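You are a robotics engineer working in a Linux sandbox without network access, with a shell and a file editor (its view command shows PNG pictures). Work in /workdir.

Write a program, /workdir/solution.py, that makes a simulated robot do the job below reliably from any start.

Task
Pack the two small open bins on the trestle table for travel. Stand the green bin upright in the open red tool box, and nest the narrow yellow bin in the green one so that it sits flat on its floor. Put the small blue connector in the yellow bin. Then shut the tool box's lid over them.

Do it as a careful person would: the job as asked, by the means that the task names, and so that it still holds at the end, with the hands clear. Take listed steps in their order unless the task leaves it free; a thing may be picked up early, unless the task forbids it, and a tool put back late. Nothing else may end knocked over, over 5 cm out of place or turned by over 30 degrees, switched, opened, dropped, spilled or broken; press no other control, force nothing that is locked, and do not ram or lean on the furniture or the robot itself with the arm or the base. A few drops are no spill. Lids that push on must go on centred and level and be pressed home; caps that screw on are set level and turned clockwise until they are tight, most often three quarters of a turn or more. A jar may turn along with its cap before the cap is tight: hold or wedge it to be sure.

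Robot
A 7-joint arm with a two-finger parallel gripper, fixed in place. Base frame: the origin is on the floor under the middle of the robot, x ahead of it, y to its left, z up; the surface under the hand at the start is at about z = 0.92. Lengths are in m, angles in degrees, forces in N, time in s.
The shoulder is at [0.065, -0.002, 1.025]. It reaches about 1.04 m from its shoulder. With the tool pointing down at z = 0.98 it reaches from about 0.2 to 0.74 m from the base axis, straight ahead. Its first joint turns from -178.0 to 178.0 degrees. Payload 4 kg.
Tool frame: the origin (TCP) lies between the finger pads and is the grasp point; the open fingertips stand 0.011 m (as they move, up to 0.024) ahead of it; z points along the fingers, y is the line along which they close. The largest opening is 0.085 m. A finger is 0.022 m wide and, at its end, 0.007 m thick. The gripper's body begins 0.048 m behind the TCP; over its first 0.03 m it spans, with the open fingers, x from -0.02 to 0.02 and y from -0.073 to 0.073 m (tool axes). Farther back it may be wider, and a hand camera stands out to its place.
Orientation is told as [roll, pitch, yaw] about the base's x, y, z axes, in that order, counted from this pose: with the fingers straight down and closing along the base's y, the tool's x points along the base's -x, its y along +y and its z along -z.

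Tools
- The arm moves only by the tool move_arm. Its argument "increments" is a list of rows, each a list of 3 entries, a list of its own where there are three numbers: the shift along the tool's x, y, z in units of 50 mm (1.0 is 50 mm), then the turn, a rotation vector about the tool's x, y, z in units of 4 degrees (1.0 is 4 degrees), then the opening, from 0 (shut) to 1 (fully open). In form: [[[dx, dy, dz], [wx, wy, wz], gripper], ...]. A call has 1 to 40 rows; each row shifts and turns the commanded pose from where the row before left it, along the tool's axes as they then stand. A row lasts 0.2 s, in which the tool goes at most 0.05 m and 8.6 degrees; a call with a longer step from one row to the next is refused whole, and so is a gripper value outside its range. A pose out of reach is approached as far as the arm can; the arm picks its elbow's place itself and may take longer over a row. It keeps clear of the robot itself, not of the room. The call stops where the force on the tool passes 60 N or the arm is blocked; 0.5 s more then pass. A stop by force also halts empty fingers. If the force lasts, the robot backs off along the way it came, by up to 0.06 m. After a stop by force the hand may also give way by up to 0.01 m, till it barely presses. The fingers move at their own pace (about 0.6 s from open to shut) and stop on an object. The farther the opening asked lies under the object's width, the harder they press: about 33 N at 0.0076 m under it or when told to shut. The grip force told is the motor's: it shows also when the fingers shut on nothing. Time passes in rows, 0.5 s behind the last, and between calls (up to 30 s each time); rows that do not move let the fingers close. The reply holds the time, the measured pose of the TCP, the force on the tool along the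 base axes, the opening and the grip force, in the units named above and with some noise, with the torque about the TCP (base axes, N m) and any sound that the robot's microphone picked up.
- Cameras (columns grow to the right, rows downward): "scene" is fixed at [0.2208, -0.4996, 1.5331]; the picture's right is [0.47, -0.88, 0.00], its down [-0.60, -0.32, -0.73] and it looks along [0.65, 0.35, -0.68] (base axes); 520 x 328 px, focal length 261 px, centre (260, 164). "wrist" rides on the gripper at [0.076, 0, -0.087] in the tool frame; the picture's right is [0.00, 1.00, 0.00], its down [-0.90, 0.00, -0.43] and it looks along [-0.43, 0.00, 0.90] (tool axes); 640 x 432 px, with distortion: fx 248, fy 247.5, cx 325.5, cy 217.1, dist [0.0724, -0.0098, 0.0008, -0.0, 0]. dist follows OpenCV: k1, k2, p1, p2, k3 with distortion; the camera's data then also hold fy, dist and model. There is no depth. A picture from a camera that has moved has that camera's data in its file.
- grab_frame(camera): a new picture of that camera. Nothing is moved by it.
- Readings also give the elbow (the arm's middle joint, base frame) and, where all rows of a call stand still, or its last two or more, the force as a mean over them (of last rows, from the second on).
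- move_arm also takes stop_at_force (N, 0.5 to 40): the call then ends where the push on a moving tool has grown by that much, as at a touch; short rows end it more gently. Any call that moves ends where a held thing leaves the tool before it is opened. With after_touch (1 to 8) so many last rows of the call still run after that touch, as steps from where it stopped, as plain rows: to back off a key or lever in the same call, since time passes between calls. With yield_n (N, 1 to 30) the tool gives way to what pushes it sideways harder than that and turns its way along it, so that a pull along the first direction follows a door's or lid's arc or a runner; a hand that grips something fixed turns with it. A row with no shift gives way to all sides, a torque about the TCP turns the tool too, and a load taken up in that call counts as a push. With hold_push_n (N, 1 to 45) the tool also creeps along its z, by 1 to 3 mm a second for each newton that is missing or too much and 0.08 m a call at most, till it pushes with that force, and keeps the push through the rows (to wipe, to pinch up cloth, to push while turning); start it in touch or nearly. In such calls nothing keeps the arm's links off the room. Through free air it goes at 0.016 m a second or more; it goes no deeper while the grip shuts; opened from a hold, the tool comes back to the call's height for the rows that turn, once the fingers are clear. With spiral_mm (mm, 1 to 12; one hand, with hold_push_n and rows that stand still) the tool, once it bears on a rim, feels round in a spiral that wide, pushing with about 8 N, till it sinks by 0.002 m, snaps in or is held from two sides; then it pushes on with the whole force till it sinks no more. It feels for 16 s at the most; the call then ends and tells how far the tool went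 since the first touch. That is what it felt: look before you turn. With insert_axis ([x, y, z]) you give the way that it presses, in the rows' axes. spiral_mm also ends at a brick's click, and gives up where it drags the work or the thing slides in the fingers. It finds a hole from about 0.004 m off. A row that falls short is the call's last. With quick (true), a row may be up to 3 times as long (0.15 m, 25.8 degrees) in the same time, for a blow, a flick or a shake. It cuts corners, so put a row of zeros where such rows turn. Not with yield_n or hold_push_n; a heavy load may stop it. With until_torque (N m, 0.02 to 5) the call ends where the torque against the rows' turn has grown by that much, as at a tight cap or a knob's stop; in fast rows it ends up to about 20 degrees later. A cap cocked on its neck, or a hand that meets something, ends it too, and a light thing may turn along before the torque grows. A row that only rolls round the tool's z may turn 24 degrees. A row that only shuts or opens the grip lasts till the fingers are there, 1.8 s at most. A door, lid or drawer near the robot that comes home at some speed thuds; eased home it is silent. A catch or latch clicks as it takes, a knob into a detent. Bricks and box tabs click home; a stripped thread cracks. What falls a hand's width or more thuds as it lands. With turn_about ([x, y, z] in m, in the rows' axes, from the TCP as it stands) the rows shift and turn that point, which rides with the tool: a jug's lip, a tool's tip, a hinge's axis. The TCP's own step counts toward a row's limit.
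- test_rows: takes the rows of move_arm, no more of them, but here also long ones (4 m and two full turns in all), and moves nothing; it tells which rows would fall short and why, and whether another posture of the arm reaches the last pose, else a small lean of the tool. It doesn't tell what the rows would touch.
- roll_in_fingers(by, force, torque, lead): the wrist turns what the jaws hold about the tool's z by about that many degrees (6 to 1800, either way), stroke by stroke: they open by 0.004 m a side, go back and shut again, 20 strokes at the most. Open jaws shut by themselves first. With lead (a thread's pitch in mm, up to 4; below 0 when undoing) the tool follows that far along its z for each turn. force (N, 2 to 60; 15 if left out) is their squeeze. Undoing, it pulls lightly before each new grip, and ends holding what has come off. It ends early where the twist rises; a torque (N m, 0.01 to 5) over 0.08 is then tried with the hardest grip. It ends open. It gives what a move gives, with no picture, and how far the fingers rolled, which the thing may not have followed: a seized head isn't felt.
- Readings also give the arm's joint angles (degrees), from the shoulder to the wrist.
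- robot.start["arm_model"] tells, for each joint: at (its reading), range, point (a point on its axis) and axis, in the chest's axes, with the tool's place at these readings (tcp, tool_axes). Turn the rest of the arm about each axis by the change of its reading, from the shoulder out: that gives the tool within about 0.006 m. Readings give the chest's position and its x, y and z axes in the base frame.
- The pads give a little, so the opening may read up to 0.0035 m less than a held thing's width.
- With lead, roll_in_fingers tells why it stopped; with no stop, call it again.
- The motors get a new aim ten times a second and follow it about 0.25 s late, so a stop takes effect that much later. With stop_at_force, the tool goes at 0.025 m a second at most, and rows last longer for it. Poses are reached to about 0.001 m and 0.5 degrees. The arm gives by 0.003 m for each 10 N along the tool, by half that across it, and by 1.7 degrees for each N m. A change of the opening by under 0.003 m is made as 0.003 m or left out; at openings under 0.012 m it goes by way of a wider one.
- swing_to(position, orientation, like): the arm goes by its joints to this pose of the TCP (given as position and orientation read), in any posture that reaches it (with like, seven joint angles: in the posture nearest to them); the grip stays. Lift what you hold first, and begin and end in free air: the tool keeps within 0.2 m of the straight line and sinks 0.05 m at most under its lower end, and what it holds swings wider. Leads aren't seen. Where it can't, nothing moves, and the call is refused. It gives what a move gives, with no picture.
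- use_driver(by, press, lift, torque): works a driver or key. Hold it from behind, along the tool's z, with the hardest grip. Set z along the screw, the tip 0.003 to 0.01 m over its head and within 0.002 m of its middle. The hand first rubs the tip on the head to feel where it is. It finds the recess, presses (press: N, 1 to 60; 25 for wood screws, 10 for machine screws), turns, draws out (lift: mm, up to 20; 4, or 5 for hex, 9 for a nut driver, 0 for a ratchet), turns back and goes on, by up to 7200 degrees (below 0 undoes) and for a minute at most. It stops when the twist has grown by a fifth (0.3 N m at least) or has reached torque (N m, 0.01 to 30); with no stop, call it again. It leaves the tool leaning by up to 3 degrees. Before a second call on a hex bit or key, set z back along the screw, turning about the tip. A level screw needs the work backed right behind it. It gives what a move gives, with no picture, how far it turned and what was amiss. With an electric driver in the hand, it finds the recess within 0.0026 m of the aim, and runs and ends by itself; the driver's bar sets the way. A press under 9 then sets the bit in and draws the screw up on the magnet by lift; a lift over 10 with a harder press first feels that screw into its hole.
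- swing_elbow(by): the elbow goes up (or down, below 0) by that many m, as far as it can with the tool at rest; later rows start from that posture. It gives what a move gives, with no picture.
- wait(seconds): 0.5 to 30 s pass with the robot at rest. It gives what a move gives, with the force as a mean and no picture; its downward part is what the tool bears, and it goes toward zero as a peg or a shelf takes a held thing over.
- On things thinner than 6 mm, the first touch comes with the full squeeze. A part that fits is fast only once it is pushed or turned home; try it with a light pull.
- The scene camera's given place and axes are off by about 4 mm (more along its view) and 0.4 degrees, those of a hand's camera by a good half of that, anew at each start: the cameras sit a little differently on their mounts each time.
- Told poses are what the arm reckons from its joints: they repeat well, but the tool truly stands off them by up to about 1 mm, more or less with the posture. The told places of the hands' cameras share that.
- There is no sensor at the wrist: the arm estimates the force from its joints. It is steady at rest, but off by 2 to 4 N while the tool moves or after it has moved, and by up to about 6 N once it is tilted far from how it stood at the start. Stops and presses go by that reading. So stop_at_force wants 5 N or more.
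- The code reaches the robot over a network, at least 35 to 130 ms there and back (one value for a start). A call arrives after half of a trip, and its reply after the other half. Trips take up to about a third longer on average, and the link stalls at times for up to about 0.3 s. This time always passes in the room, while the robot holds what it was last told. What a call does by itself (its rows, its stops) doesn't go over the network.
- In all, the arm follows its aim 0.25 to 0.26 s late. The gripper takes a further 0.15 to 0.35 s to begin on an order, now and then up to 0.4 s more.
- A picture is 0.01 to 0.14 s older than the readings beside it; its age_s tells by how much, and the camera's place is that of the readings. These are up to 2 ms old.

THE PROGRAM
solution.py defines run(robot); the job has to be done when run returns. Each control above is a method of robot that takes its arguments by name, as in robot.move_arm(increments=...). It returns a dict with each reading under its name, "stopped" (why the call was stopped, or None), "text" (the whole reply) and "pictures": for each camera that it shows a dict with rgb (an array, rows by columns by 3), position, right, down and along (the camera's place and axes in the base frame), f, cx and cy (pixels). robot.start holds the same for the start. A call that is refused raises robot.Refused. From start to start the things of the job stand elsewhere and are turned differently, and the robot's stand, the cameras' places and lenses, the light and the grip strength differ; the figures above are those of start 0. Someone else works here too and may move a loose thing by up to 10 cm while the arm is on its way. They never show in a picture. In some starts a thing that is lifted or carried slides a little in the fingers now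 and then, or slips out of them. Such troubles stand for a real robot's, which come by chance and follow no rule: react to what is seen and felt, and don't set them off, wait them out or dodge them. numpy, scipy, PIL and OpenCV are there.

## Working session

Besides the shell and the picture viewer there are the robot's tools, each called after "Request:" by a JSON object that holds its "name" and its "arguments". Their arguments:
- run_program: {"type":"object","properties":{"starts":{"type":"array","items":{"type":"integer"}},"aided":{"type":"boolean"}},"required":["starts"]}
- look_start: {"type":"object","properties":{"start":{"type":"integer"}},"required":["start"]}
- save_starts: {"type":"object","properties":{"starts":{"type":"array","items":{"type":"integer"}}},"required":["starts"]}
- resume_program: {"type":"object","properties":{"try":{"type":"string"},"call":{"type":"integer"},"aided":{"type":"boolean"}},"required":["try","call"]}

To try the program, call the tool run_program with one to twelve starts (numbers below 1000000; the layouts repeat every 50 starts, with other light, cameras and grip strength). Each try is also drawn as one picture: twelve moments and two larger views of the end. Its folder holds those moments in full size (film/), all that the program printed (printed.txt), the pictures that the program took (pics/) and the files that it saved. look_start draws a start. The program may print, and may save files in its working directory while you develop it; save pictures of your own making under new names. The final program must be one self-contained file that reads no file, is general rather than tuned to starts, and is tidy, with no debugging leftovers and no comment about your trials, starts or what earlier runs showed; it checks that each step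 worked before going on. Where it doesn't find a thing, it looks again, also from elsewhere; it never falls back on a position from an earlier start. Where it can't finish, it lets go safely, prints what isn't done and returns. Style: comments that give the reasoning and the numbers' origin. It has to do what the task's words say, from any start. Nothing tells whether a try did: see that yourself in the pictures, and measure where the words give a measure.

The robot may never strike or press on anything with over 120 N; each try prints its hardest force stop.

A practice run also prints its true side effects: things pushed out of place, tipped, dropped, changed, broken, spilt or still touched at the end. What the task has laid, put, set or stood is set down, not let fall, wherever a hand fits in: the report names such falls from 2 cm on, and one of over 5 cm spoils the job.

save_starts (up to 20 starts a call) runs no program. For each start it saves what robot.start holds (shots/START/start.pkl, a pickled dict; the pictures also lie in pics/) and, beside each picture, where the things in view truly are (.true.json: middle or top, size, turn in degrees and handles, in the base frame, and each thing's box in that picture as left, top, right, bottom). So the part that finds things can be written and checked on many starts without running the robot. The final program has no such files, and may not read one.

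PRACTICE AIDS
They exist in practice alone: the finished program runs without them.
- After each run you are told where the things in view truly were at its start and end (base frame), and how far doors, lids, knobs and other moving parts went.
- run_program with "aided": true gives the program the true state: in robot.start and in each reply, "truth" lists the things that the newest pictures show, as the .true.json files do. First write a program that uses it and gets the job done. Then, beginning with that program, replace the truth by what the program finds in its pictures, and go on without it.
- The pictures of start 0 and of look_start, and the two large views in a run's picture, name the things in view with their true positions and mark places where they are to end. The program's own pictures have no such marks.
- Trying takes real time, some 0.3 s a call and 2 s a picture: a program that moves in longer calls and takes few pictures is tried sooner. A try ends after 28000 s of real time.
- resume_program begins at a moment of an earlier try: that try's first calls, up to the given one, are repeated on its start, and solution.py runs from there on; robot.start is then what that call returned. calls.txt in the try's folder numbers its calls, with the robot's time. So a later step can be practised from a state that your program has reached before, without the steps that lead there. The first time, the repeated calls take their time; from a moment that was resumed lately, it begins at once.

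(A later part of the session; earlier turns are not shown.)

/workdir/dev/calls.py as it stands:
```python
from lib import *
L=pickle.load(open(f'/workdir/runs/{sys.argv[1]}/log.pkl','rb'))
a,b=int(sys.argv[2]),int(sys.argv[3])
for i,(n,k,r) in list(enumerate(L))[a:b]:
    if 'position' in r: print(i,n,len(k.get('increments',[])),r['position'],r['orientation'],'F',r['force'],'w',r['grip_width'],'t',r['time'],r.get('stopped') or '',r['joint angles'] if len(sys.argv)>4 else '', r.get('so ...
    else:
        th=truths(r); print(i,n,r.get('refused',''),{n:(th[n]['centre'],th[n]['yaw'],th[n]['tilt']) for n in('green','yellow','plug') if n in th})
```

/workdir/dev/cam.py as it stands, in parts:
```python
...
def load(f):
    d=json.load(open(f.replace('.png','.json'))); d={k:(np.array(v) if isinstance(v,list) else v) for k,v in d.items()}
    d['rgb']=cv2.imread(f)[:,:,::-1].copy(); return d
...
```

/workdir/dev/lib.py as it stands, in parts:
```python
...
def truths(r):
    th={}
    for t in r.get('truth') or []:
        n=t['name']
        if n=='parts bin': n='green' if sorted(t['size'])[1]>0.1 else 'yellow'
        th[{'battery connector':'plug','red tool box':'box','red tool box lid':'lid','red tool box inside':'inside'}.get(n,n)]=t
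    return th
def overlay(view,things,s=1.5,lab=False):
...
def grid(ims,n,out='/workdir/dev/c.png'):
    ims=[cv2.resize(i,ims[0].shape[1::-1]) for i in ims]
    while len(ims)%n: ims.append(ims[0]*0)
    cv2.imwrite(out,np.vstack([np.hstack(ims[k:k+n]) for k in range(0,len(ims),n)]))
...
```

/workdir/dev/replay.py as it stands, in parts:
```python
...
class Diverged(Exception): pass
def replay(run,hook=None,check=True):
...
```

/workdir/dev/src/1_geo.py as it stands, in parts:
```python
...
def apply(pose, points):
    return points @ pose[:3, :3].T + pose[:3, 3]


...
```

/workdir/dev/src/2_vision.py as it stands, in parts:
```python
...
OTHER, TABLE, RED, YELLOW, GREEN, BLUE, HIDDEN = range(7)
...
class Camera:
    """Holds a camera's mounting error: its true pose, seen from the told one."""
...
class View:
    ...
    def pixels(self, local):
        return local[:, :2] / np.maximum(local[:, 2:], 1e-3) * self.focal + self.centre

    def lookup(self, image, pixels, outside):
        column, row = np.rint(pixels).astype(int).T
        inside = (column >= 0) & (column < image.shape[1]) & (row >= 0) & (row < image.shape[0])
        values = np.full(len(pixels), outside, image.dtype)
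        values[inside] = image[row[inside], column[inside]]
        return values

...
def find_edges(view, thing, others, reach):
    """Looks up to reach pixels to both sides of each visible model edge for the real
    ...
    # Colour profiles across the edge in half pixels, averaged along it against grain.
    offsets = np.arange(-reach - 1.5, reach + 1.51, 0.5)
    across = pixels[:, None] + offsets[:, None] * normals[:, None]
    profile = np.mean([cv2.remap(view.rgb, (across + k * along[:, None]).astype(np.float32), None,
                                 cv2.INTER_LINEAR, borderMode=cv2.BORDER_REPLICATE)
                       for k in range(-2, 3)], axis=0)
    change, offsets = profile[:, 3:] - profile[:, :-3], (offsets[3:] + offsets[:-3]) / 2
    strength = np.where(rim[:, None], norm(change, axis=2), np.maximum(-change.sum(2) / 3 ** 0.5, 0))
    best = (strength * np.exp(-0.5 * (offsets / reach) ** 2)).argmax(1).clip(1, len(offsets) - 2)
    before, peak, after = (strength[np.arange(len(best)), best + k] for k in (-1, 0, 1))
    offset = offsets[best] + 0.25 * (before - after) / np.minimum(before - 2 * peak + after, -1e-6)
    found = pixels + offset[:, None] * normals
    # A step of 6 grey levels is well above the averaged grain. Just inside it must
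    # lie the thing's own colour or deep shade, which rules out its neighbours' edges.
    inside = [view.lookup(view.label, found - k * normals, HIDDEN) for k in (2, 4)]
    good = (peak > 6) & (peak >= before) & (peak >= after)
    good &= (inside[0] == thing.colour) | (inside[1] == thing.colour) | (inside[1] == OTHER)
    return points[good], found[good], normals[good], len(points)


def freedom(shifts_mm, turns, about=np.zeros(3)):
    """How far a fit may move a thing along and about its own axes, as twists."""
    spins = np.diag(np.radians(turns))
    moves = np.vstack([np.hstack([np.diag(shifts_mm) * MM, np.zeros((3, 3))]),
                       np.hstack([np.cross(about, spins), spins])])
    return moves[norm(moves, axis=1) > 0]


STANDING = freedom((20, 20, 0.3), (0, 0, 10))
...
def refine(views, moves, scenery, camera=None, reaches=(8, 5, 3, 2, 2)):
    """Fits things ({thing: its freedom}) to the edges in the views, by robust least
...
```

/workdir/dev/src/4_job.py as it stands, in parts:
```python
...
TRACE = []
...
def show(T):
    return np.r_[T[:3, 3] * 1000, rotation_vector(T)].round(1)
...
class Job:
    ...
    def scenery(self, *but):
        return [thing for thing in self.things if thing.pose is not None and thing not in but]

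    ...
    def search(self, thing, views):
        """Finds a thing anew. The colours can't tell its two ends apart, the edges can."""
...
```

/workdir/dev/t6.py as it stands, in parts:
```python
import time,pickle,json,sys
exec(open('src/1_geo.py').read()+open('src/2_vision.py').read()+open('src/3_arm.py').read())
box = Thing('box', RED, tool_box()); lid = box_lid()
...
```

View /workdir/runs/010_start8/film.png

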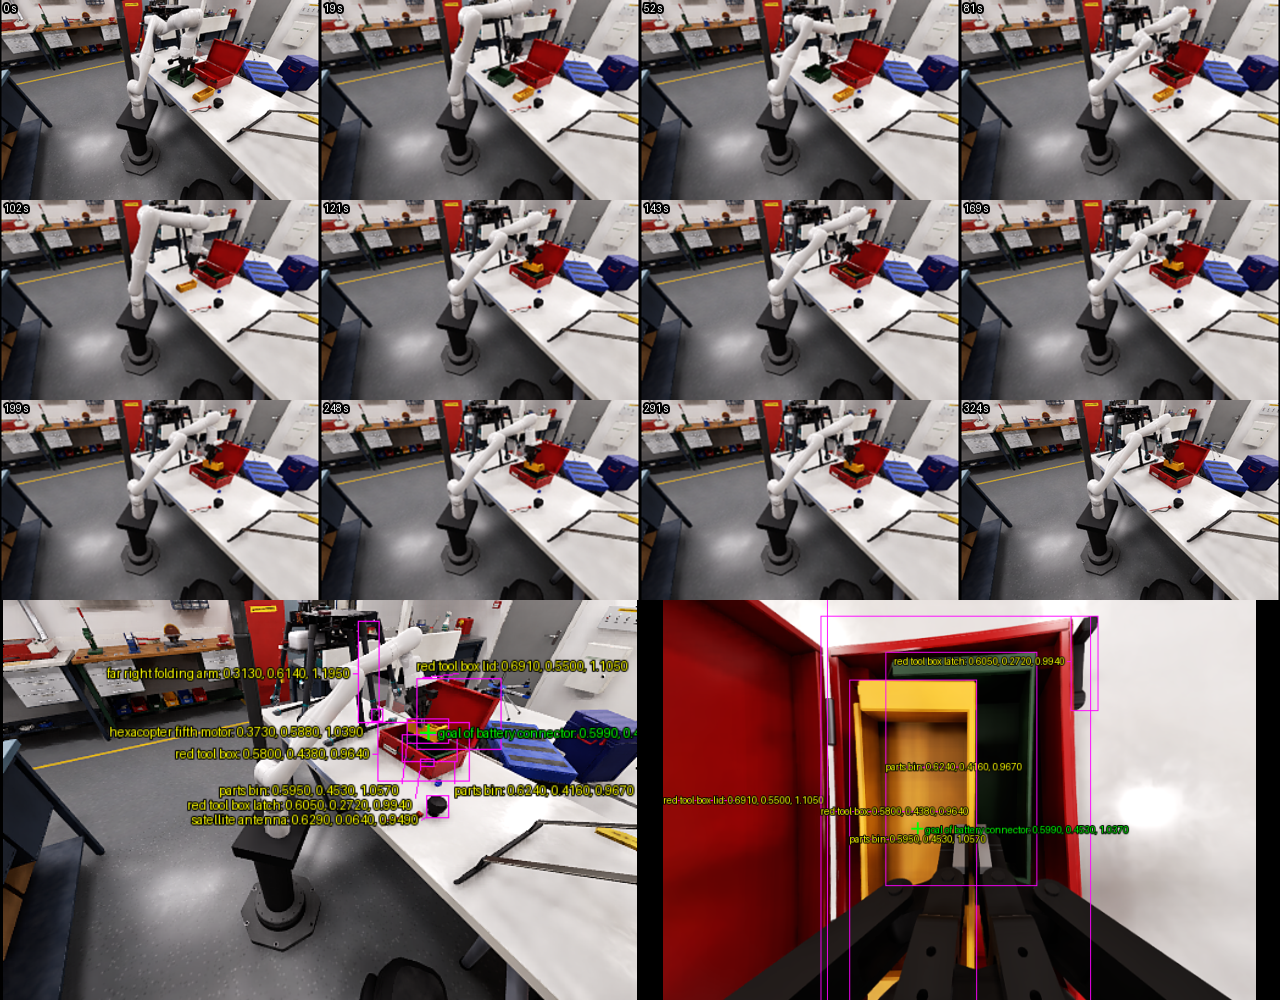

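```bash
cd /workdir/dev; grep -n "track.*green\|search" ../runs/010_start3/trace.txt | head -12; python calls.py 010_start3 28 42 | cut -c1-200; python replay.py 010_start8 1.5 38 40 68 83
```

```text
1:search 10 green bin [(0.42, 1275), (0.31, 864), (0.3, 847), (0.41, 1261)]
2:search 10 yellow bin [(0.55, 1354), (0.37, 877), (0.38, 890), (0.56, 1364)]
4:search 10 blue connector [(0.65, 303), (0.65, 303), (0.65, 303), (0.65, 303)]
7:track 11 green  0.53 245 [-0.2 -1.1 0.1 0.0 0.0 -0.1] err [1.3 0.3 0.2] yaw 0.5 tilt 0.0/0
8:track 13 green  0.52 206 [-0.2 -0.4 0.4 0.0 0.0 -0.5] err [1.7 0.1 0.6] yaw 0.0 tilt 0.0/0
10:track 17 green  0.86 165 [0.2 -0.6 -1.4 0.0 -0.4 0.1] err [1.3 1.0 0.1] yaw 0.1 tilt 0.4/1
12:track 21 green  0.69 131 [0.2 0.7 0.5 0.0 -0.2 0.3] err [0.4 0.5 1.6] yaw 0.5 tilt 0.2/0
16:track 23 green  0.64 122 [0.7 0.0 -0.4 0.0 -0.3 -0.3] err [0.8 0.9 0.8] yaw -0.0 tilt 0.3/1
21:track 33 green  0.40 454 [0.9 2.8 3.5 1.7 -0.6 0.5] err [-0.8 0.9 0.6] yaw 0.8 tilt 1.8/0
22:search 35 green bin [(0.5, 238), (0.25, 114), (0.59, 181), (0.18, 82)]
25:track 36 green  0.23 108 [-2.6 0.7 0.0 0.0 0.0 -1.6] err [3.3 -1.0 -6.9] yaw -1.0 tilt 0.0/0
26:search 38 green bin [(0.42, 174), (0.18, 74), (0.36, 158), (0.34, 149)]
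28 move_arm 6 [0.6118, 0.0022, 1.0359] [0.0, -1.0, -89.7] F [-0.6, -0.8, 0.7] w 0.0129 t 69.1   
29 move_arm 4 [0.6123, 0.002, 1.1092] [-0.1, -0.9, -89.7] F [0.0, -0.9, 0.9] w 0.0129 t 70.5   
30 move_arm 2 [0.6113, 0.0017, 1.1097] [0.0, -1.0, -89.7] F [-1.3, -1.3, 0.7] w 0.0852 t 72.2   
31 grab_frame  {'green': ([0.684, 0.0, 0.967], 90.0, 0), 'yellow': ([0.308, -0.103, 0.947], -99.0, 0), 'plug': ([0.493, 0.063, 0.932], 3.0, 0)}
32 move_arm 3 [0.5411, 0.0019, 1.1095] [0.0, -0.2, -89.7] F [-0.3, -0.6, 0.6] w 0.0852 t 73.6   
33 grab_frame  {'green': ([0.684, 0.0, 0.967], 90.0, 0), 'yellow': ([0.308, -0.103, 0.947], -99.0, 0), 'plug': ([0.493, 0.063, 0.932], 3.0, 0)}
34 grab_frame  {'green': ([0.684, 0.0, 0.967], 90.0, 0), 'yellow': ([0.308, -0.103, 0.947], -99.0, 0), 'plug': ([0.493, 0.063, 0.932], 3.0, 0)}
35 move_arm 38 [0.6151, 0.0018, 1.1091] [0.2, 0.0, 90.6] F [-0.4, -0.7, 0.4] w 0.0141 t 83.7   
36 grab_frame  {'green': ([0.684, 0.0, 0.967], 90.0, 0), 'yellow': ([0.308, -0.103, 0.947], -99.0, 0), 'plug': ([0.493, 0.063, 0.932], 3.0, 0)}
37 grab_frame  {'green': ([0.684, 0.0, 0.967], 90.0, 0), 'yellow': ([0.308, -0.103, 0.947], -99.0, 0), 'plug': ([0.493, 0.063, 0.932], 3.0, 0)}
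38 move_arm 2 [0.6148, 0.0017, 1.1093] [0.1, 0.0, 90.6] F [-0.4, -0.3, 0.3] w 0.0141 t 85.6   
39 move_arm 2 [0.6148, 0.0017, 1.1093] [0.1, 0.0, 90.6] F [-0.4, -0.2, 0.3] w 0.0141 t 86.5   
40 move_arm 2 [0.6148, 0.0017, 1.1093] [0.1, 0.0, 90.6] F [-0.4, -0.3, 0.3] w 0.0141 t 87.5   
41 move_arm 2 [0.6148, 0.0017, 1.1093] [0.1, 0.0, 90.6] F [-0.4, -0.3, 0.3] w 0.0141 t 88.5   
Trying again: stopped in row 11: the held thing left the tool; the commanded pose is now the measured one.
END Diverged('done')
```

View /workdir/dev/c.png

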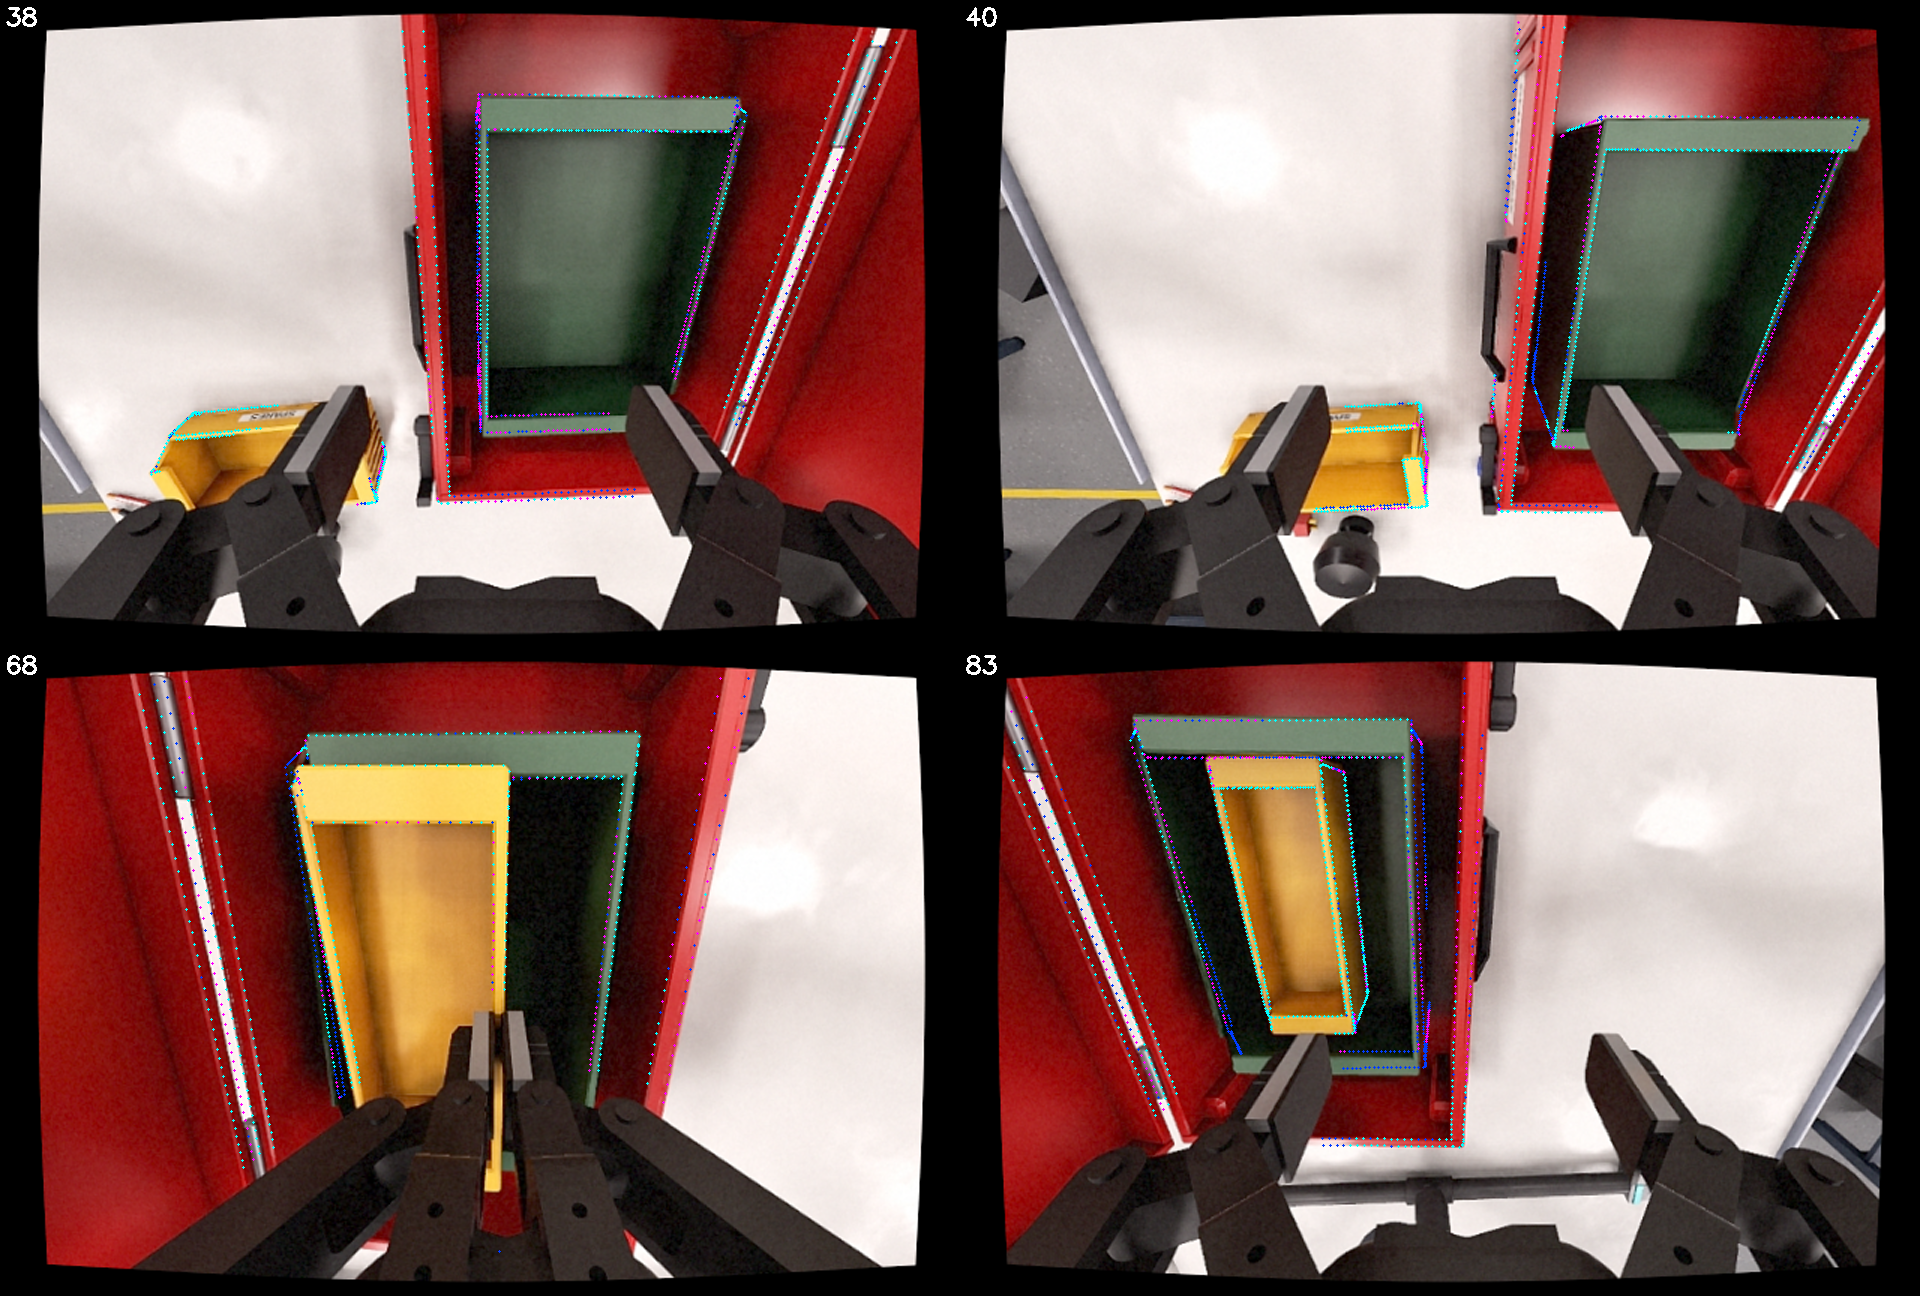

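```bash
cd /workdir/dev; python replay.py 010_start3 1.5 11 13 31 33; python - <<'E'
import pickle,glob
for f in sorted(glob.glob('/workdir/shots/*/start.pkl'),key=lambda s:int(s.split('/')[3])):
    s=pickle.load(open(f,'rb')); w=s['pictures']['wrist']; print(f.split('/')[3],w['f'],w.get('fy'),w['cx'],w['cy'],w.get('dist'),w.get('model'),w['rgb'].shape, s['pictures']['scene'].get('dist'),s['pictures']['scene']['f'])
E
```

```text
END Diverged('done')
0 248.0 247.5 325.5 217.1 [ 0.0724 -0.0098  0.0008 -0.      0.    ] radial (432, 640, 3) None 261.2
1 248.0 247.5 325.5 217.1 [ 0.0724 -0.0098  0.0008 -0.      0.    ] radial (432, 640, 3) None 238.7
2 248.0 247.5 325.5 217.1 [ 0.0724 -0.0098  0.0008 -0.      0.    ] radial (432, 640, 3) None 195.6
3 248.0 247.5 325.5 217.1 [ 0.0724 -0.0098  0.0008 -0.      0.    ] radial (432, 640, 3) None 204.6
4 248.0 247.5 325.5 217.1 [ 0.0724 -0.0098  0.0008 -0.      0.    ] radial (432, 640, 3) None 200.7
5 248.0 247.5 325.5 217.1 [ 0.0724 -0.0098  0.0008 -0.      0.    ] radial (432, 640, 3) None 205.7
6 248.0 247.5 325.5 217.1 [ 0.0724 -0.0098  0.0008 -0.      0.    ] radial (432, 640, 3) None 245.7
7 248.0 247.5 325.5 217.1 [ 0.0724 -0.0098  0.0008 -0.      0.    ] radial (432, 640, 3) None 235.8
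8 248.0 247.5 325.5 217.1 [ 0.0724 -0.0098  0.0008 -0.      0.    ] radial (432, 640, 3) None 206.3
9 248.0 247.5 325.5 217.1 [ 0.0724 -0.0098  0.0008 -0.      0.    ] radial (432, 640, 3) None 220.9
10 248.0 247.5 325.5 217.1 [ 0.0724 -0.0098  0.0008 -0.      0.    ] radial (432, 640, 3) None 249.9
11 248.0 247.5 325.5 217.1 [ 0.0724 -0.0098  0.0008 -0.      0.    ] radial (432, 640, 3) None 217.2
12 248.0 247.5 325.5 217.1 [ 0.0724 -0.0098  0.0008 -0.      0.    ] radial (432, 640, 3) None 202.1
13 248.0 247.5 325.5 217.1 [ 0.0724 -0.0098  0.0008 -0.      0.    ] radial (432, 640, 3) None 259.4
14 248.0 247.5 325.5 217.1 [ 0.0724 -0.0098  0.0008 -0.      0.    ] radial (432, 640, 3) None 216.7
15 248.0 247.5 325.5 217.1 [ 0.0724 -0.0098  0.0008 -0.      0.    ] radial (432, 640, 3) None 246.4
16 248.0 247.5 325.5 217.1 [ 0.0724 -0.0098  0.0008 -0.      0.    ] radial (432, 640, 3) None 231.9
17 248.0 247.5 325.5 217.1 [ 0.0724 -0.0098  0.0008 -0.      0.    ] radial (432, 640, 3) None 193.9
18 248.0 247.5 325.5 217.1 [ 0.0724 -0.0098  0.0008 -0.      0.    ] radial (432, 640, 3) None 181.7
19 248.0 247.5 325.5 217.1 [ 0.0724 -0.0098  0.0008 -0.      0.    ] radial (432, 640, 3) None 230.9
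20 248.0 247.5 325.5 217.1 [ 0.0724 -0.0098  0.0008 -0.      0.    ] radial (432, 640, 3) None 206.6
21 248.0 247.5 325.5 217.1 [ 0.0724 -0.0098  0.0008 -0.      0.    ] radial (432, 640, 3) None 221.8
22 248.0 247.5 325.5 217.1 [ 0.0724 -0.0098  0.0008 -0.      0.    ] radial (432, 640, 3) None 195.7
23 248.0 247.5 325.5 217.1 [ 0.0724 -0.0098  0.0008 -0.      0.    ] radial (432, 640, 3) None 227.6
24 248.0 247.5 325.5 217.1 [ 0.0724 -0.0098  0.0008 -0.      0.    ] radial (432, 640, 3) None 219.8
25 248.0 247.5 325.5 217.1 [ 0.0724 -0.0098  0.0008 -0.      0.    ] radial (432, 640, 3) None 245.5
26 248.0 247.5 325.5 217.1 [ 0.0724 -0.0098  0.0008 -0.      0.    ] radial (432, 640, 3) None 217.4
27 248.0 247.5 325.5 217.1 [ 0.0724 -0.0098  0.0008 -0.      0.    ] radial (432, 640, 3) None 235.0
28 248.0 247.5 325.5 217.1 [ 0.0724 -0.0098  0.0008 -0.      0.    ] radial (432, 640, 3) None 231.7
29 248.0 247.5 325.5 217.1 [ 0.0724 -0.0098  0.0008 -0.      0.    ] radial (432, 640, 3) None 254.0
```

View /workdir/dev/c.png

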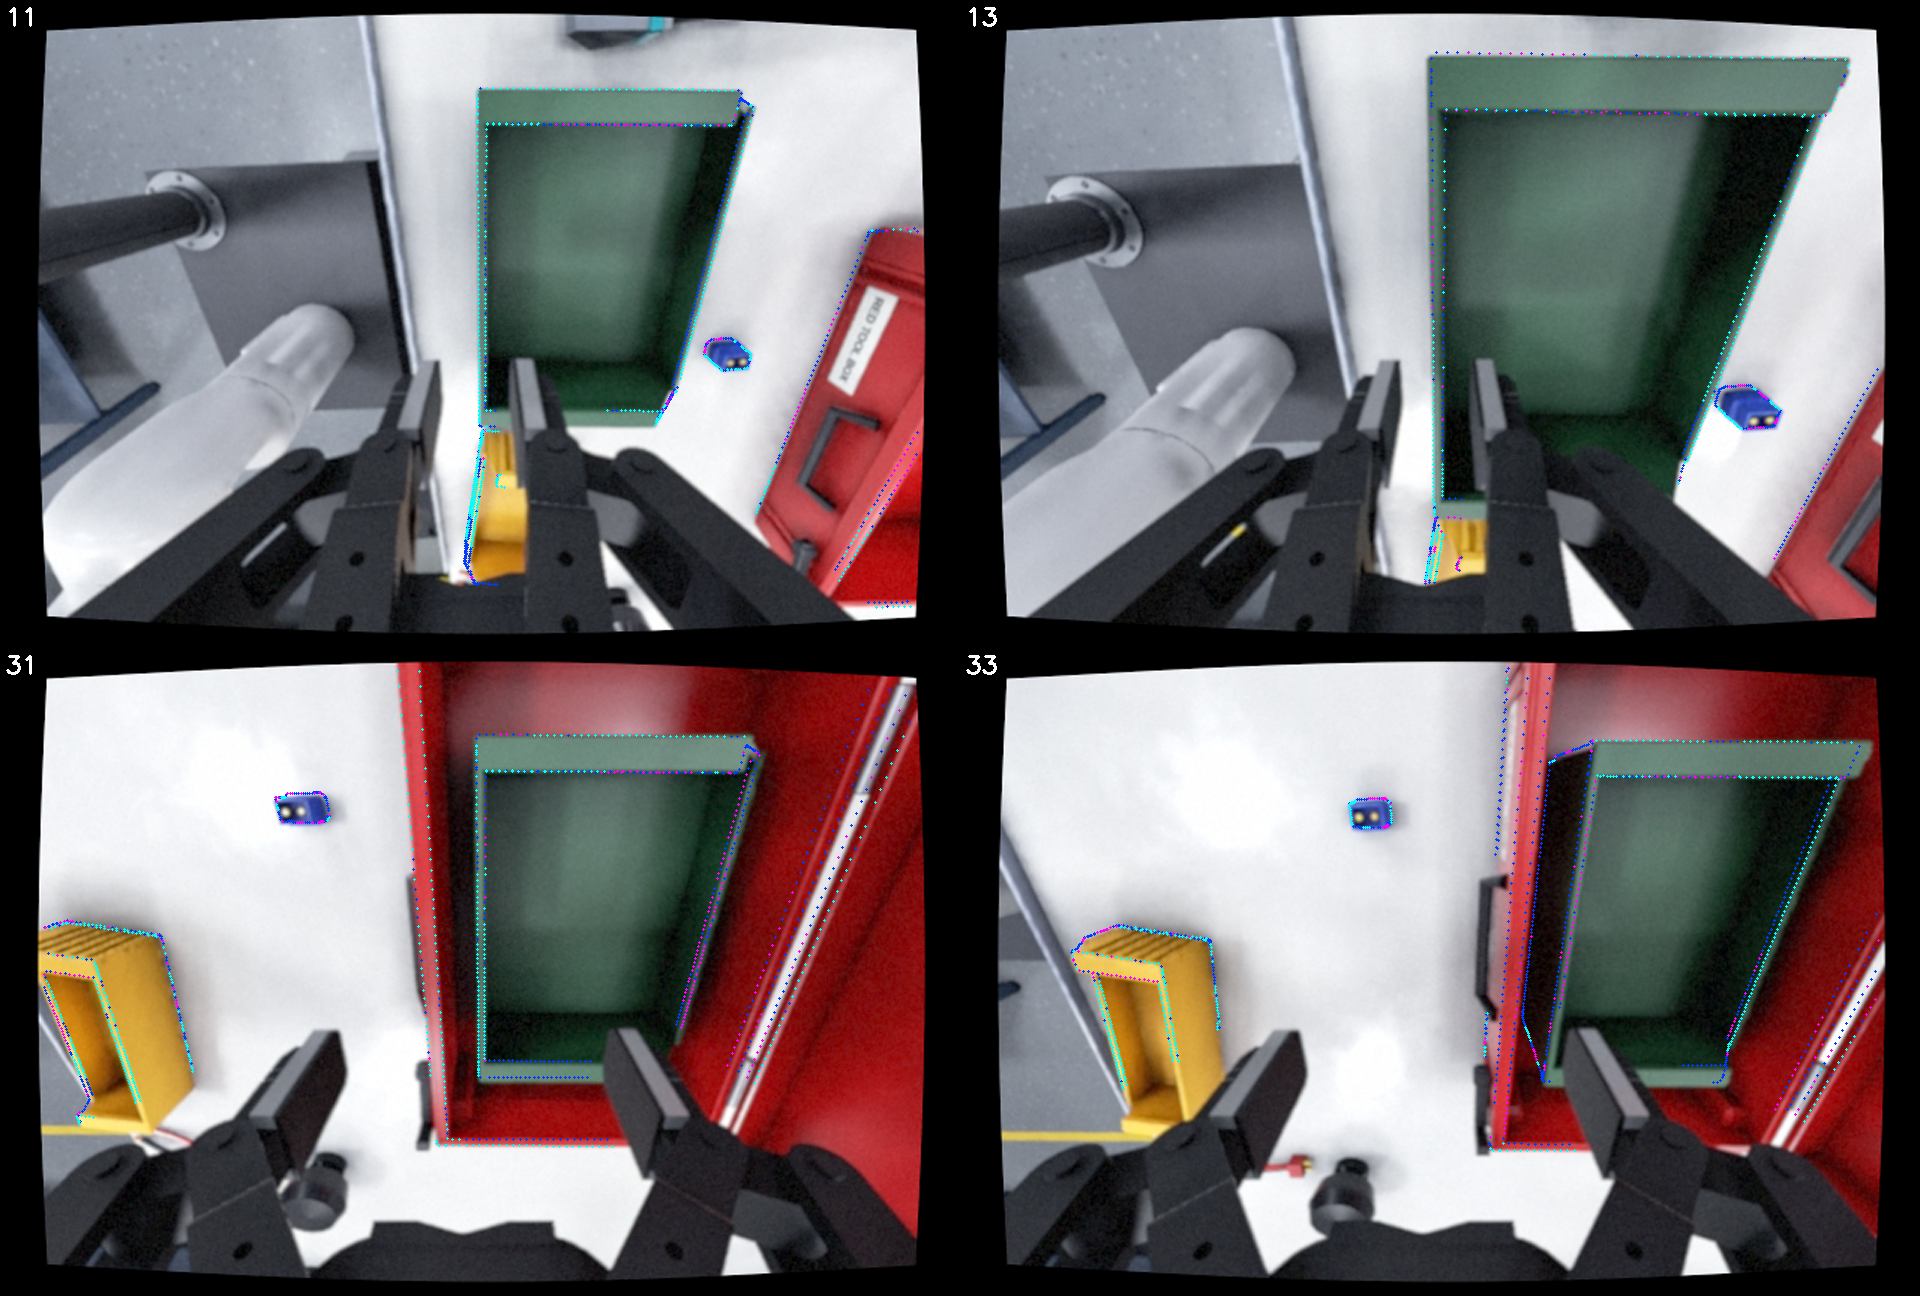

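```bash
cd /workdir/dev; head -5 ../runs/010_start3/trace.txt; cat > t11.py <<'E'
from replay import *
ims=[]
def hook(i,j,v):
    if i in (11,13,31,33):
        ims.append(overlay(v,j.things,1,lab=True))
        if i==13:
            sm=cv2.GaussianBlur(v.rgb,(0,0),.8)
            for p in [(330,55),(400,55),(500,55),(314,150),(400,150),(200,150),(600,150)]: print(p,sm[p[1],p[0]])
            print(v.rgb[30:46,400]); 
        if i==33: raise Diverged('x')
replay('010_start3',hook); grid(ims,2)
E
python t11.py
```

```text
search 10 green bin [(0.42, 1275), (0.31, 864), (0.3, 847), (0.41, 1261)]
search 10 yellow bin [(0.55, 1354), (0.37, 877), (0.38, 890), (0.56, 1364)]
survey [4.1 2.3 -2.1 -0.1 0.2 -0.4] [0.5 0.5 0.7]
search 10 blue connector [(0.65, 303), (0.65, 303), (0.65, 303), (0.65, 303)]
stands_in green bin [-150.3 -314.2 -0.0 0.0 0.0 177.4]
(330, 55) [43.43 73.14 58.08]
(400, 55) [58.11 93.93 75.33]
(500, 55) [63.77 90.12 79.71]
(314, 150) [52.27 77.02 66.9 ]
(400, 150) [52.94 79.52 68.58]
(200, 150) [60.65 64.91 75.42]
(600, 150) [216.14 216.8  221.76]
[[181.32 186.97 194.32]
 [183.19 187.9  195.71]
 [182.   187.96 195.06]
 [182.59 188.01 195.54]
 [184.05 189.6  197.58]
 [184.69 191.39 198.65]
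 [169.56 179.81 183.56]
 [120.19 133.09 134.16]
 [ 65.62  85.9   77.65]
 [ 48.5   75.87  61.87]
 [ 52.4   83.42  68.32]
 [ 55.45  88.44  71.73]
 [ 53.72  88.49  70.63]
 [ 55.88  89.54  72.88]
 [ 56.92  89.48  74.41]
 [ 56.03  88.31  72.78]]
END Diverged('x')
```

View /workdir/dev/c.png

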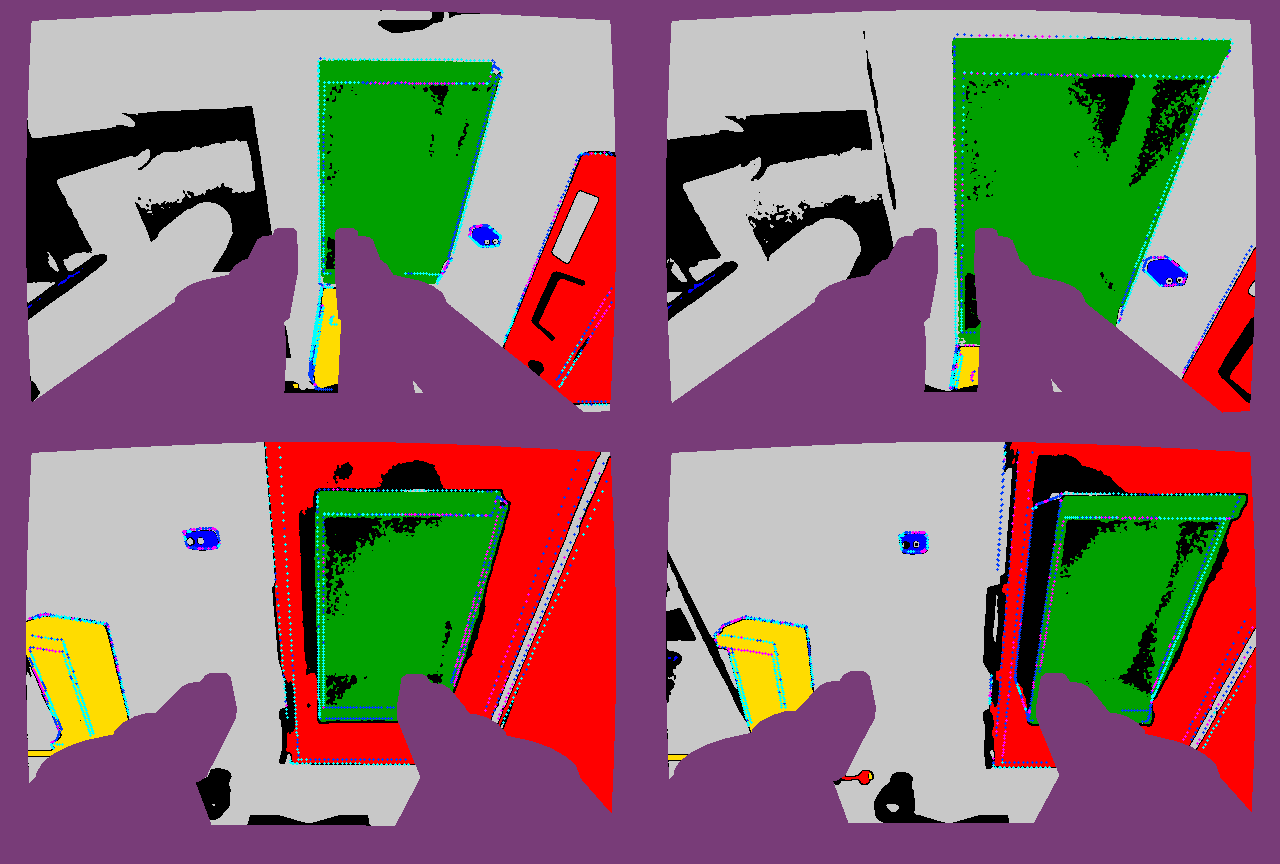

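```bash
cd /workdir/dev; cat > t12.py <<'E'
from replay import *
for run in sys.argv[1:]:
    st={}
    def hook(i,j,v):
        if i>=13: st['j']=j; raise Diverged('x')
    j,V,L=replay(run,hook)
    j=st['j']; views=j.views+V[4:6]
    if 'start8' in run: views=j.views+V[4:5]
    th=truths(L[0][2]); 
    for r in L[:14]: th.update(truths(r[2]))
    print(run,show(j.camera.error))
    keep=[t.pose for t in j.things]; e0=j.camera.error; f0=views[0].focal
    for fs in (0.985,0.9925,1,1.0075,1.015):
        for t,p in zip(j.things,keep): t.pose=p
        j.camera.error=e0
        for v in views: v.focal=f0*fs
        for _ in range(2): fits=refine(views,dict.fromkeys([j.box,j.green,j.yellow],STANDING),j.scenery(),j.camera,reaches=(5,4,3,2,2))
        print(fs,show(j.camera.error),np.array([f[0] for f in fits.values()]),(j.green.middle-th['green']['centre'])*1000,(j.yellow.middle-th['yellow']['centre'])*1000)
E
python t12.py 010_start3 010_start0 010_start2 010_start8
```

```text
END Diverged('x')
010_start3 [ 4.1  2.3 -2.1 -0.1  0.2 -0.4]
0.985 [ 4.4  2.4  2.1 -0.   0.1 -0.2] [0.47 0.52 0.68] [1.15 0.47 0.42] [ 1.13 -0.36  0.34]
0.9925 [ 4.8  2.   0.3 -0.1  0.1 -0.1] [0.5  0.53 0.68] [1.3  0.28 0.44] [ 1.01 -0.19  0.25]
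1 [ 5.1  2.  -1.6 -0.1 -0.  -0.1] [0.53 0.52 0.69] [1.4  0.41 0.48] [0.87 0.05 0.28]
1.0075 [ 4.9  1.7 -3.7 -0.2  0.  -0.1] [0.53 0.48 0.67] [1.28 0.34 0.53] [ 0.86 -0.16  0.25]
1.015 [ 4.9  1.9 -5.6 -0.2  0.  -0.1] [0.5  0.47 0.65] [1.22 0.52 0.4 ] [0.81 0.05 0.45]
END Diverged('x')
010_start0 [ 1.7  0.6 -5.1  0.1 -0.  -0.1]
0.985 [-0.3 -0.2 -1.5 -0.   0.3 -0.4] [0.45 0.63 0.7 ] [-0.93  1.24 -0.16] [ 0.87 -0.21  0.22]
0.9925 [-0.  -0.4 -3.5 -0.1  0.2 -0.4] [0.49 0.66 0.72] [-0.76  1.18 -0.32] [ 0.81 -0.09  0.33]
1 [ 0.1 -0.4 -5.1 -0.1  0.2 -0.3] [0.54 0.67 0.71] [-0.44  1.14 -0.37] [0.84 0.13 0.49]
1.0075 [ 0.5 -0.3 -6.8 -0.1  0.1 -0.3] [0.53 0.66 0.7 ] [-0.06  0.97 -0.17] [0.71 0.35 0.5 ]
1.015 [ 0.9 -0.2 -8.3 -0.   0.1 -0.2] [0.51 0.62 0.69] [ 0.2   0.81 -0.09] [0.57 0.65 0.51]
END Diverged('x')
010_start2 [ 2.1  2.9 -1.7  0.2  0.3 -0.2]
0.985 [2.8 2.9 2.5 0.2 0.2 0.1] [0.59 0.64 0.78] [ 0.59  1.42 -0.22] [0.25 0.54 0.54]
0.9925 [2.8 2.3 0.7 0.1 0.2 0. ] [0.62 0.66 0.78] [ 0.56  1.2  -0.16] [0.22 0.57 0.48]
1 [ 2.4  1.9 -1.2  0.1  0.2  0. ] [0.64 0.67 0.79] [ 0.36  1.57 -0.24] [0.27 0.58 0.48]
1.0075 [ 2.7  1.9 -3.5  0.   0.2  0. ] [0.63 0.63 0.78] [ 0.45  1.83 -0.36] [0.26 0.56 0.65]
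1.015 [ 2.6  2.1 -5.7  0.1  0.2 -0. ] [0.62 0.64 0.78] [ 0.35  2.15 -0.4 ] [0.32 0.53 0.79]
END Diverged('x')
010_start8 [-1.4  0.1 -3.3 -0.1 -0.4  0.2]
0.985 [-1.4  0.6  0.7  0.  -0.4  0. ] [0.55 0.66 0.8 ] [ 35.25 -50.35  -0.21] [ 0.95 -1.74  0.16]
0.9925 [-1.5  0.2 -1.2 -0.  -0.4  0.1] [0.56 0.68 0.82] [ 35.59 -50.39  -0.1 ] [ 0.79 -1.77  0.16]
1 [-1.6 -0.1 -3.2 -0.1 -0.4  0.2] [0.57 0.68 0.83] [ 35.85 -50.43   0.01] [ 0.57 -1.82  0.2 ]
1.0075 [-1.7 -0.2 -5.1 -0.1 -0.4  0.2] [0.6  0.68 0.84] [ 36.08 -50.46   0.08] [ 0.41 -1.85  0.24]
1.015 [-1.7 -0.4 -7.  -0.2 -0.4  0.3] [0.57 0.66 0.82] [ 36.25 -50.51   0.09] [ 0.24 -1.87  0.27]
```

```bash
cd /workdir/dev; cat > t13.py <<'E'
from replay import *
for run in sys.argv[1:]:
    st={}
    def hook(i,j,v):
        if i>=13: st['j']=j; raise Diverged('x')
    j,V,L=replay(run,hook)
    j=st['j']; views=j.views+V[4:6]
    if 'start8' in run: j.green.pose=None; j.search(j.green,j.views); views=j.views+V[4:5]
    things=[j.box,j.green,j.yellow]
    for _ in range(2): fits=refine(views,dict.fromkeys(things,STANDING),j.scenery(),j.camera,reaches=(5,4,3,2,2))
    print(run,show(j.camera.error))
    for v in views:
        c=Camera(); told=v.told; v.told=v.pose; v.camera=c
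        fits=refine([v],dict.fromkeys(things,freedom((.1,.1,.1),(0,0,.01))),j.scenery(),c,reaches=(4,3,2,2))
        s=''
        for t in things:
            p,f,n,cnt=find_edges(v,t,j.scenery(t),3)
            if len(p)<10: continue
            m=((f-v.pixels(apply(inv(v.pose)@t.pose,p)))*n).sum(1)
            out=v.lookup(v.label,f+3*n,HIDDEN)==TABLE
            s+=' | %s %d/%d tab %.2f±%.2f in %.2f±%.2f'%(t.name[:3],len(p),cnt,np.median(m[out]) if out.any() else 0,m[out].std() if out.any() else 0,np.median(m[~out]),m[~out].std())
        print(show(c.error),s)
E
python t13.py 010_start3 010_start0 010_start8 2>&1 | grep -v Warn
```

```text
  return _methods._mean(a, axis=axis, dtype=dtype,
  ret = ret.dtype.type(ret / rcount)
  ret = _var(a, axis=axis, dtype=dtype, out=out, ddof=ddof,
  arrmean = um.true_divide(arrmean, div, out=arrmean,
  ret = ret.dtype.type(ret / rcount)
END Diverged('x')
010_start3 [ 5.1  2.  -1.6 -0.1 -0.  -0.1]
[ 0.1 -0.2  0.2 -0.1 -0.  -0. ]  | red 163/262 tab -0.13±0.07 in 0.00±1.30 | gre 449/744 tab -0.17±0.59 in -0.37±1.03 | yel 373/474 tab -0.01±0.40 in -0.17±0.33
[-0.8 -0.8 -0.2 -0.1  0.2  0.1]  | red 225/317 tab -0.13±0.46 in 0.23±1.03 | gre 533/708 tab -0.16±0.44 in 0.10±0.51 | yel 254/274 tab 0.07±0.17 in -0.02±0.35
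[-0.9 -0.2 -0.2  0.   0.1  0.2]  | red 226/323 tab 0.16±0.63 in 0.09±1.22 | gre 220/287 tab -0.27±0.56 in 0.29±0.28 | yel 474/646 tab 0.12±0.34 in -0.09±0.49
[-0.2 -0.4  0.1 -0.1  0.   0. ]  | gre 597/911 tab -0.00±1.13 in -0.11±0.62 | yel 412/533 tab -0.00±0.62 in 0.07±0.26
[ 0.3 -0.4 -0.6  0.  -0.   0. ]  | red 165/216 tab -0.01±0.46 in 0.16±0.57 | gre 254/431 tab 0.11±0.98 in -0.74±0.77 | yel 351/515 tab -0.12±0.54 in -0.06±0.51
[ 0.5 -0.1 -0.9 -0.1 -0.1 -0.1]  | red 186/224 tab -0.11±0.30 in -0.24±1.13 | gre 309/465 tab -0.08±0.54 in -0.04±0.67 | yel 238/380 tab 0.13±0.49 in 0.12±0.66
[ 0.3 -0.4  0.1 -0.1 -0.1 -0.1]  | red 82/82 tab -0.03±0.08 in nan±nan | gre 273/400 tab -0.10±0.75 in -0.07±0.68 | yel 124/153 tab -0.06±0.40 in -0.31±0.54
END Diverged('x')
010_start0 [ 0.1 -0.4 -5.1 -0.1  0.2 -0.3]
[ 0.7  0.8 -0.5  0.1 -0.1 -0. ]  | red 261/314 tab -0.12±0.65 in 0.12±1.50 | gre 741/903 tab 0.02±0.65 in -0.33±0.93 | yel 501/640 tab -0.23±0.68 in -0.23±0.60
[-0.7  0.3  0.2  0.   0.1  0.1]  | red 172/246 tab -0.09±0.49 in 0.63±0.87 | gre 610/725 tab -0.18±0.54 in -0.36±0.75 | yel 303/343 tab -0.19±0.26 in -0.14±0.49
[ 0.3 -0.3 -0.2 -0.1 -0.  -0. ]  | red 284/345 tab 0.01±0.70 in 0.11±1.21 | gre 202/259 tab -0.35±0.64 in 0.05±0.97 | yel 372/411 tab -0.09±0.41 in -0.23±0.76
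[ 1.7 -0.7 -0.2 -0.1 -0.1 -0. ]  | red 34/94 tab 2.94±1.41 in -1.77±1.20 | gre 519/667 tab -0.17±0.79 in -0.14±0.57 | yel 455/580 tab 0.06±0.62 in -0.23±0.66
[ 1.1 -0.1 -0.6  0.  -0.2 -0. ]  | red 175/207 tab -0.07±0.56 in 0.22±1.06 | gre 406/535 tab 0.11±0.59 in -1.26±0.71 | yel 475/539 tab -0.03±0.67 in -0.13±0.44
[-0.1 -0.4  0.1 -0.1 -0.   0. ]  | gre 386/468 tab -0.03±0.53 in 0.03±0.49 | yel 444/505 tab -0.20±0.34 in 0.03±0.51
[ 0.2 -0.5  0.1 -0.1 -0.1 -0.1]  | gre 366/404 tab 0.03±0.57 in 0.06±0.30 | yel 271/299 tab -0.25±0.26 in 0.09±0.42
END Diverged('x')
010_start8 [-1.6 -0.1 -3.1 -0.1 -0.4  0.2]
[ 0.3 -0.2 -0.9 -0.1 -0.1 -0. ]  | red 42/55 tab 0.04±0.03 in -0.12±1.86 | gre 353/399 tab -0.23±0.43 in 0.04±0.65 | yel 216/253 tab -0.01±0.56 in -0.09±0.52
[-0.4  0.9  0.   0.1  0.1  0. ]  | red 218/286 tab -0.30±0.58 in 0.26±0.75 | gre 542/778 tab -0.10±1.09 in -0.24±0.77 | yel 634/668 tab -0.03±0.51 in -0.16±0.38
[-0.1  0.5 -0.3  0.   0.1 -0.1]  | red 280/329 tab -0.06±0.71 in 0.24±1.04 | gre 331/406 tab -0.12±0.63 in -0.21±0.37 | yel 370/429 tab -0.13±0.93 in -0.29±0.89
[ 2.3 -0.  -0.   0.  -0.3 -0.1]  | red 68/89 tab 0.60±1.09 in 0.33±0.96 | gre 555/673 tab -0.01±0.57 in -0.35±0.64 | yel 519/554 tab -0.19±0.60 in -0.05±0.36
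[-1.  -0.3  0.1 -0.   0.1  0.1]  | red 182/222 tab -0.14±0.63 in -0.07±1.27 | gre 247/301 tab -0.09±0.37 in -0.27±0.36 | yel 429/481 tab -0.11±0.42 in -0.05±0.44
[ 0.1 -0.2  0.  -0.1 -0.   0. ]  | red 162/222 tab 0.72±0.99 in -0.07±0.75 | gre 374/470 tab -0.05±0.39 in -0.08±0.28
```

```bash
cd /workdir/dev; python - <<'E'
s=open('src/2_vision.py').read()
old=s[s.index("    best = (strength * np.exp(-0.5"):s.index("    found = pixels + offset")]
new='''    crest = (strength[:, 1:-1] >= strength[:, :-2]) & (strength[:, 1:-1] > strength[:, 2:])
    best = 1 + (crest * strength[:, 1:-1] * np.exp(-0.5 * (offsets[1:-1] / reach) ** 2)).argmax(1)
    before, peak, after = (strength[np.arange(len(best)), best + k] for k in (-1, 0, 1))
    offset = offsets[best] + 0.25 * (before - after) / np.minimum(before - 2 * peak + after, -1e-6)
'''
s=s.replace(old,new).replace("good = (peak > 6) & (peak >= before) & (peak >= after)","good = (peak > 6) & crest.any(1)")
s=s.replace("    found = pixels + offset[:, None] * normals","    found = pixels + offset.clip(-2 * reach, 2 * reach)[:, None] * normals")
open('src/2_vision.py','w').write(s)
E
cat > t14.py <<'E'
from replay import *
for run in sys.argv[1:]:
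    replay(run); print(run); print('\n'.join(t[:150] for t in lib.TRACE[:26] if t.startswith(('track','search','survey','stands'))))
E
python t14.py 010_start3 010_start8; python replay.py 010_start3 1.5 11 13 31 33
```

```text
END Diverged('25 wait')
010_start3
search 10 green bin [(0.55, 1671), (0.39, 1094), (0.38, 1088), (0.55, 1670)]
search 10 yellow bin [(0.71, 1730), (0.52, 1217), (0.52, 1215), (0.7, 1721)]
survey [4.1 1.9 -1.7 -0.1 0.2 -0.4] [0.6 0.7 0.8]
search 10 blue connector [(0.81, 383), (0.81, 383), (0.81, 383), (0.81, 383)]
stands_in green bin [-150.0 -313.8 -0.2 0.0 0.0 177.4]
track 11 green  0.67 315 [0.2 -1.1 0.0 0.0 0.0 -0.1] err [1.3 0.5 -0.0] yaw 0.6 tilt 0.0/0
track 13 green  0.63 251 [-0.4 -0.1 0.5 0.0 0.0 -0.3] err [1.4 0.2 0.5] yaw 0.2 tilt 0.0/0
track 17 green  0.88 170 [0.3 -0.9 -1.8 0.0 -0.3 -0.1] err [1.3 1.2 -0.3] yaw 0.2 tilt 0.3/1
track 21 green  0.87 166 [-0.4 0.3 0.1 0.0 0.0 0.3] err [0.4 0.5 1.3] yaw 0.6 tilt 0.0/0
track 21 red to 0.95 58 [-0.0 -2.8 -0.0 0.0 0.0 0.0] err [-11.8 0.5 -0.3] yaw 0.3 tilt 0.0/0
track 23 green  0.74 142 [0.7 0.1 -0.9 0.0 -0.5 -0.3] err [0.7 1.2 0.3] yaw -0.0 tilt 0.5/1
track 23 red to 0.46 40 [-0.0 1.4 0.1 0.0 0.0 1.0] err [-10.4 0.1 -0.2] yaw 1.3 tilt 0.0/0
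END Diverged('31 wait')
010_start8
search 10 green bin [(0.67, 1716), (0.47, 1386), (0.44, 1290), (0.67, 1712)]
search 10 yellow bin [(0.88, 2090), (0.59, 1418), (0.53, 1247), (0.54, 1268)]
survey [-1.4 -0.0 -3.3 -0.1 -0.5 0.2] [0.7 0.7 0.9]
search 10 blue connector [(0.88, 148), (0.88, 148), (0.88, 148), (0.88, 148)]
stands_in green bin [-97.5 -249.1 -0.1 0.0 0.0 13.2]
track 11 green  0.87 407 [0.0 -0.4 0.1 0.0 0.0 -0.0] err [0.8 -1.6 0.0] yaw -0.0 tilt 0.0/0
track 13 green  0.03 20 [-0.0 0.2 -0.0 0.0 0.0 -2.6] err [35.9 -50.4 0.0] yaw -3.6 tilt 0.0/0
track 15 green  0.06 55 [4.5 2.4 -0.0 0.0 0.0 -4.6] err [40.9 -51.9 -0.0] yaw -5.6 tilt 0.0/0
search 17 green bin [(0.6, 323), (0.32, 176), (0.25, 126), (0.4, 198)]
track 18 green  0.85 401 [2.0 -0.8 0.0 0.0 0.0 0.5] err [0.2 -1.4 0.0] yaw 0.1 tilt 0.0/0
track 20 green  0.92 370 [-0.2 -0.5 -0.2 0.0 0.0 0.0] err [-0.2 -1.7 -0.2] yaw 0.2 tilt 0.0/0
track 24 green  0.86 176 [0.0 -2.0 -1.5 0.0 -0.1 -0.3] err [-0.2 -2.4 -0.7] yaw -0.2 tilt 0.1/1
track 29 green  0.75 324 [-0.9 3.5 -8.5 -0.0 -0.1 -0.1] err [-0.5 0.1 -4.7] yaw -0.3 tilt 1.5/1
track 29 red to 0.98 62 [0.0 -1.2 0.0 0.0 0.0 -0.2] err [-7.7 -10.9 -0.5] yaw -0.4 tilt 0.0/0
END Diverged('25 wait')
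```

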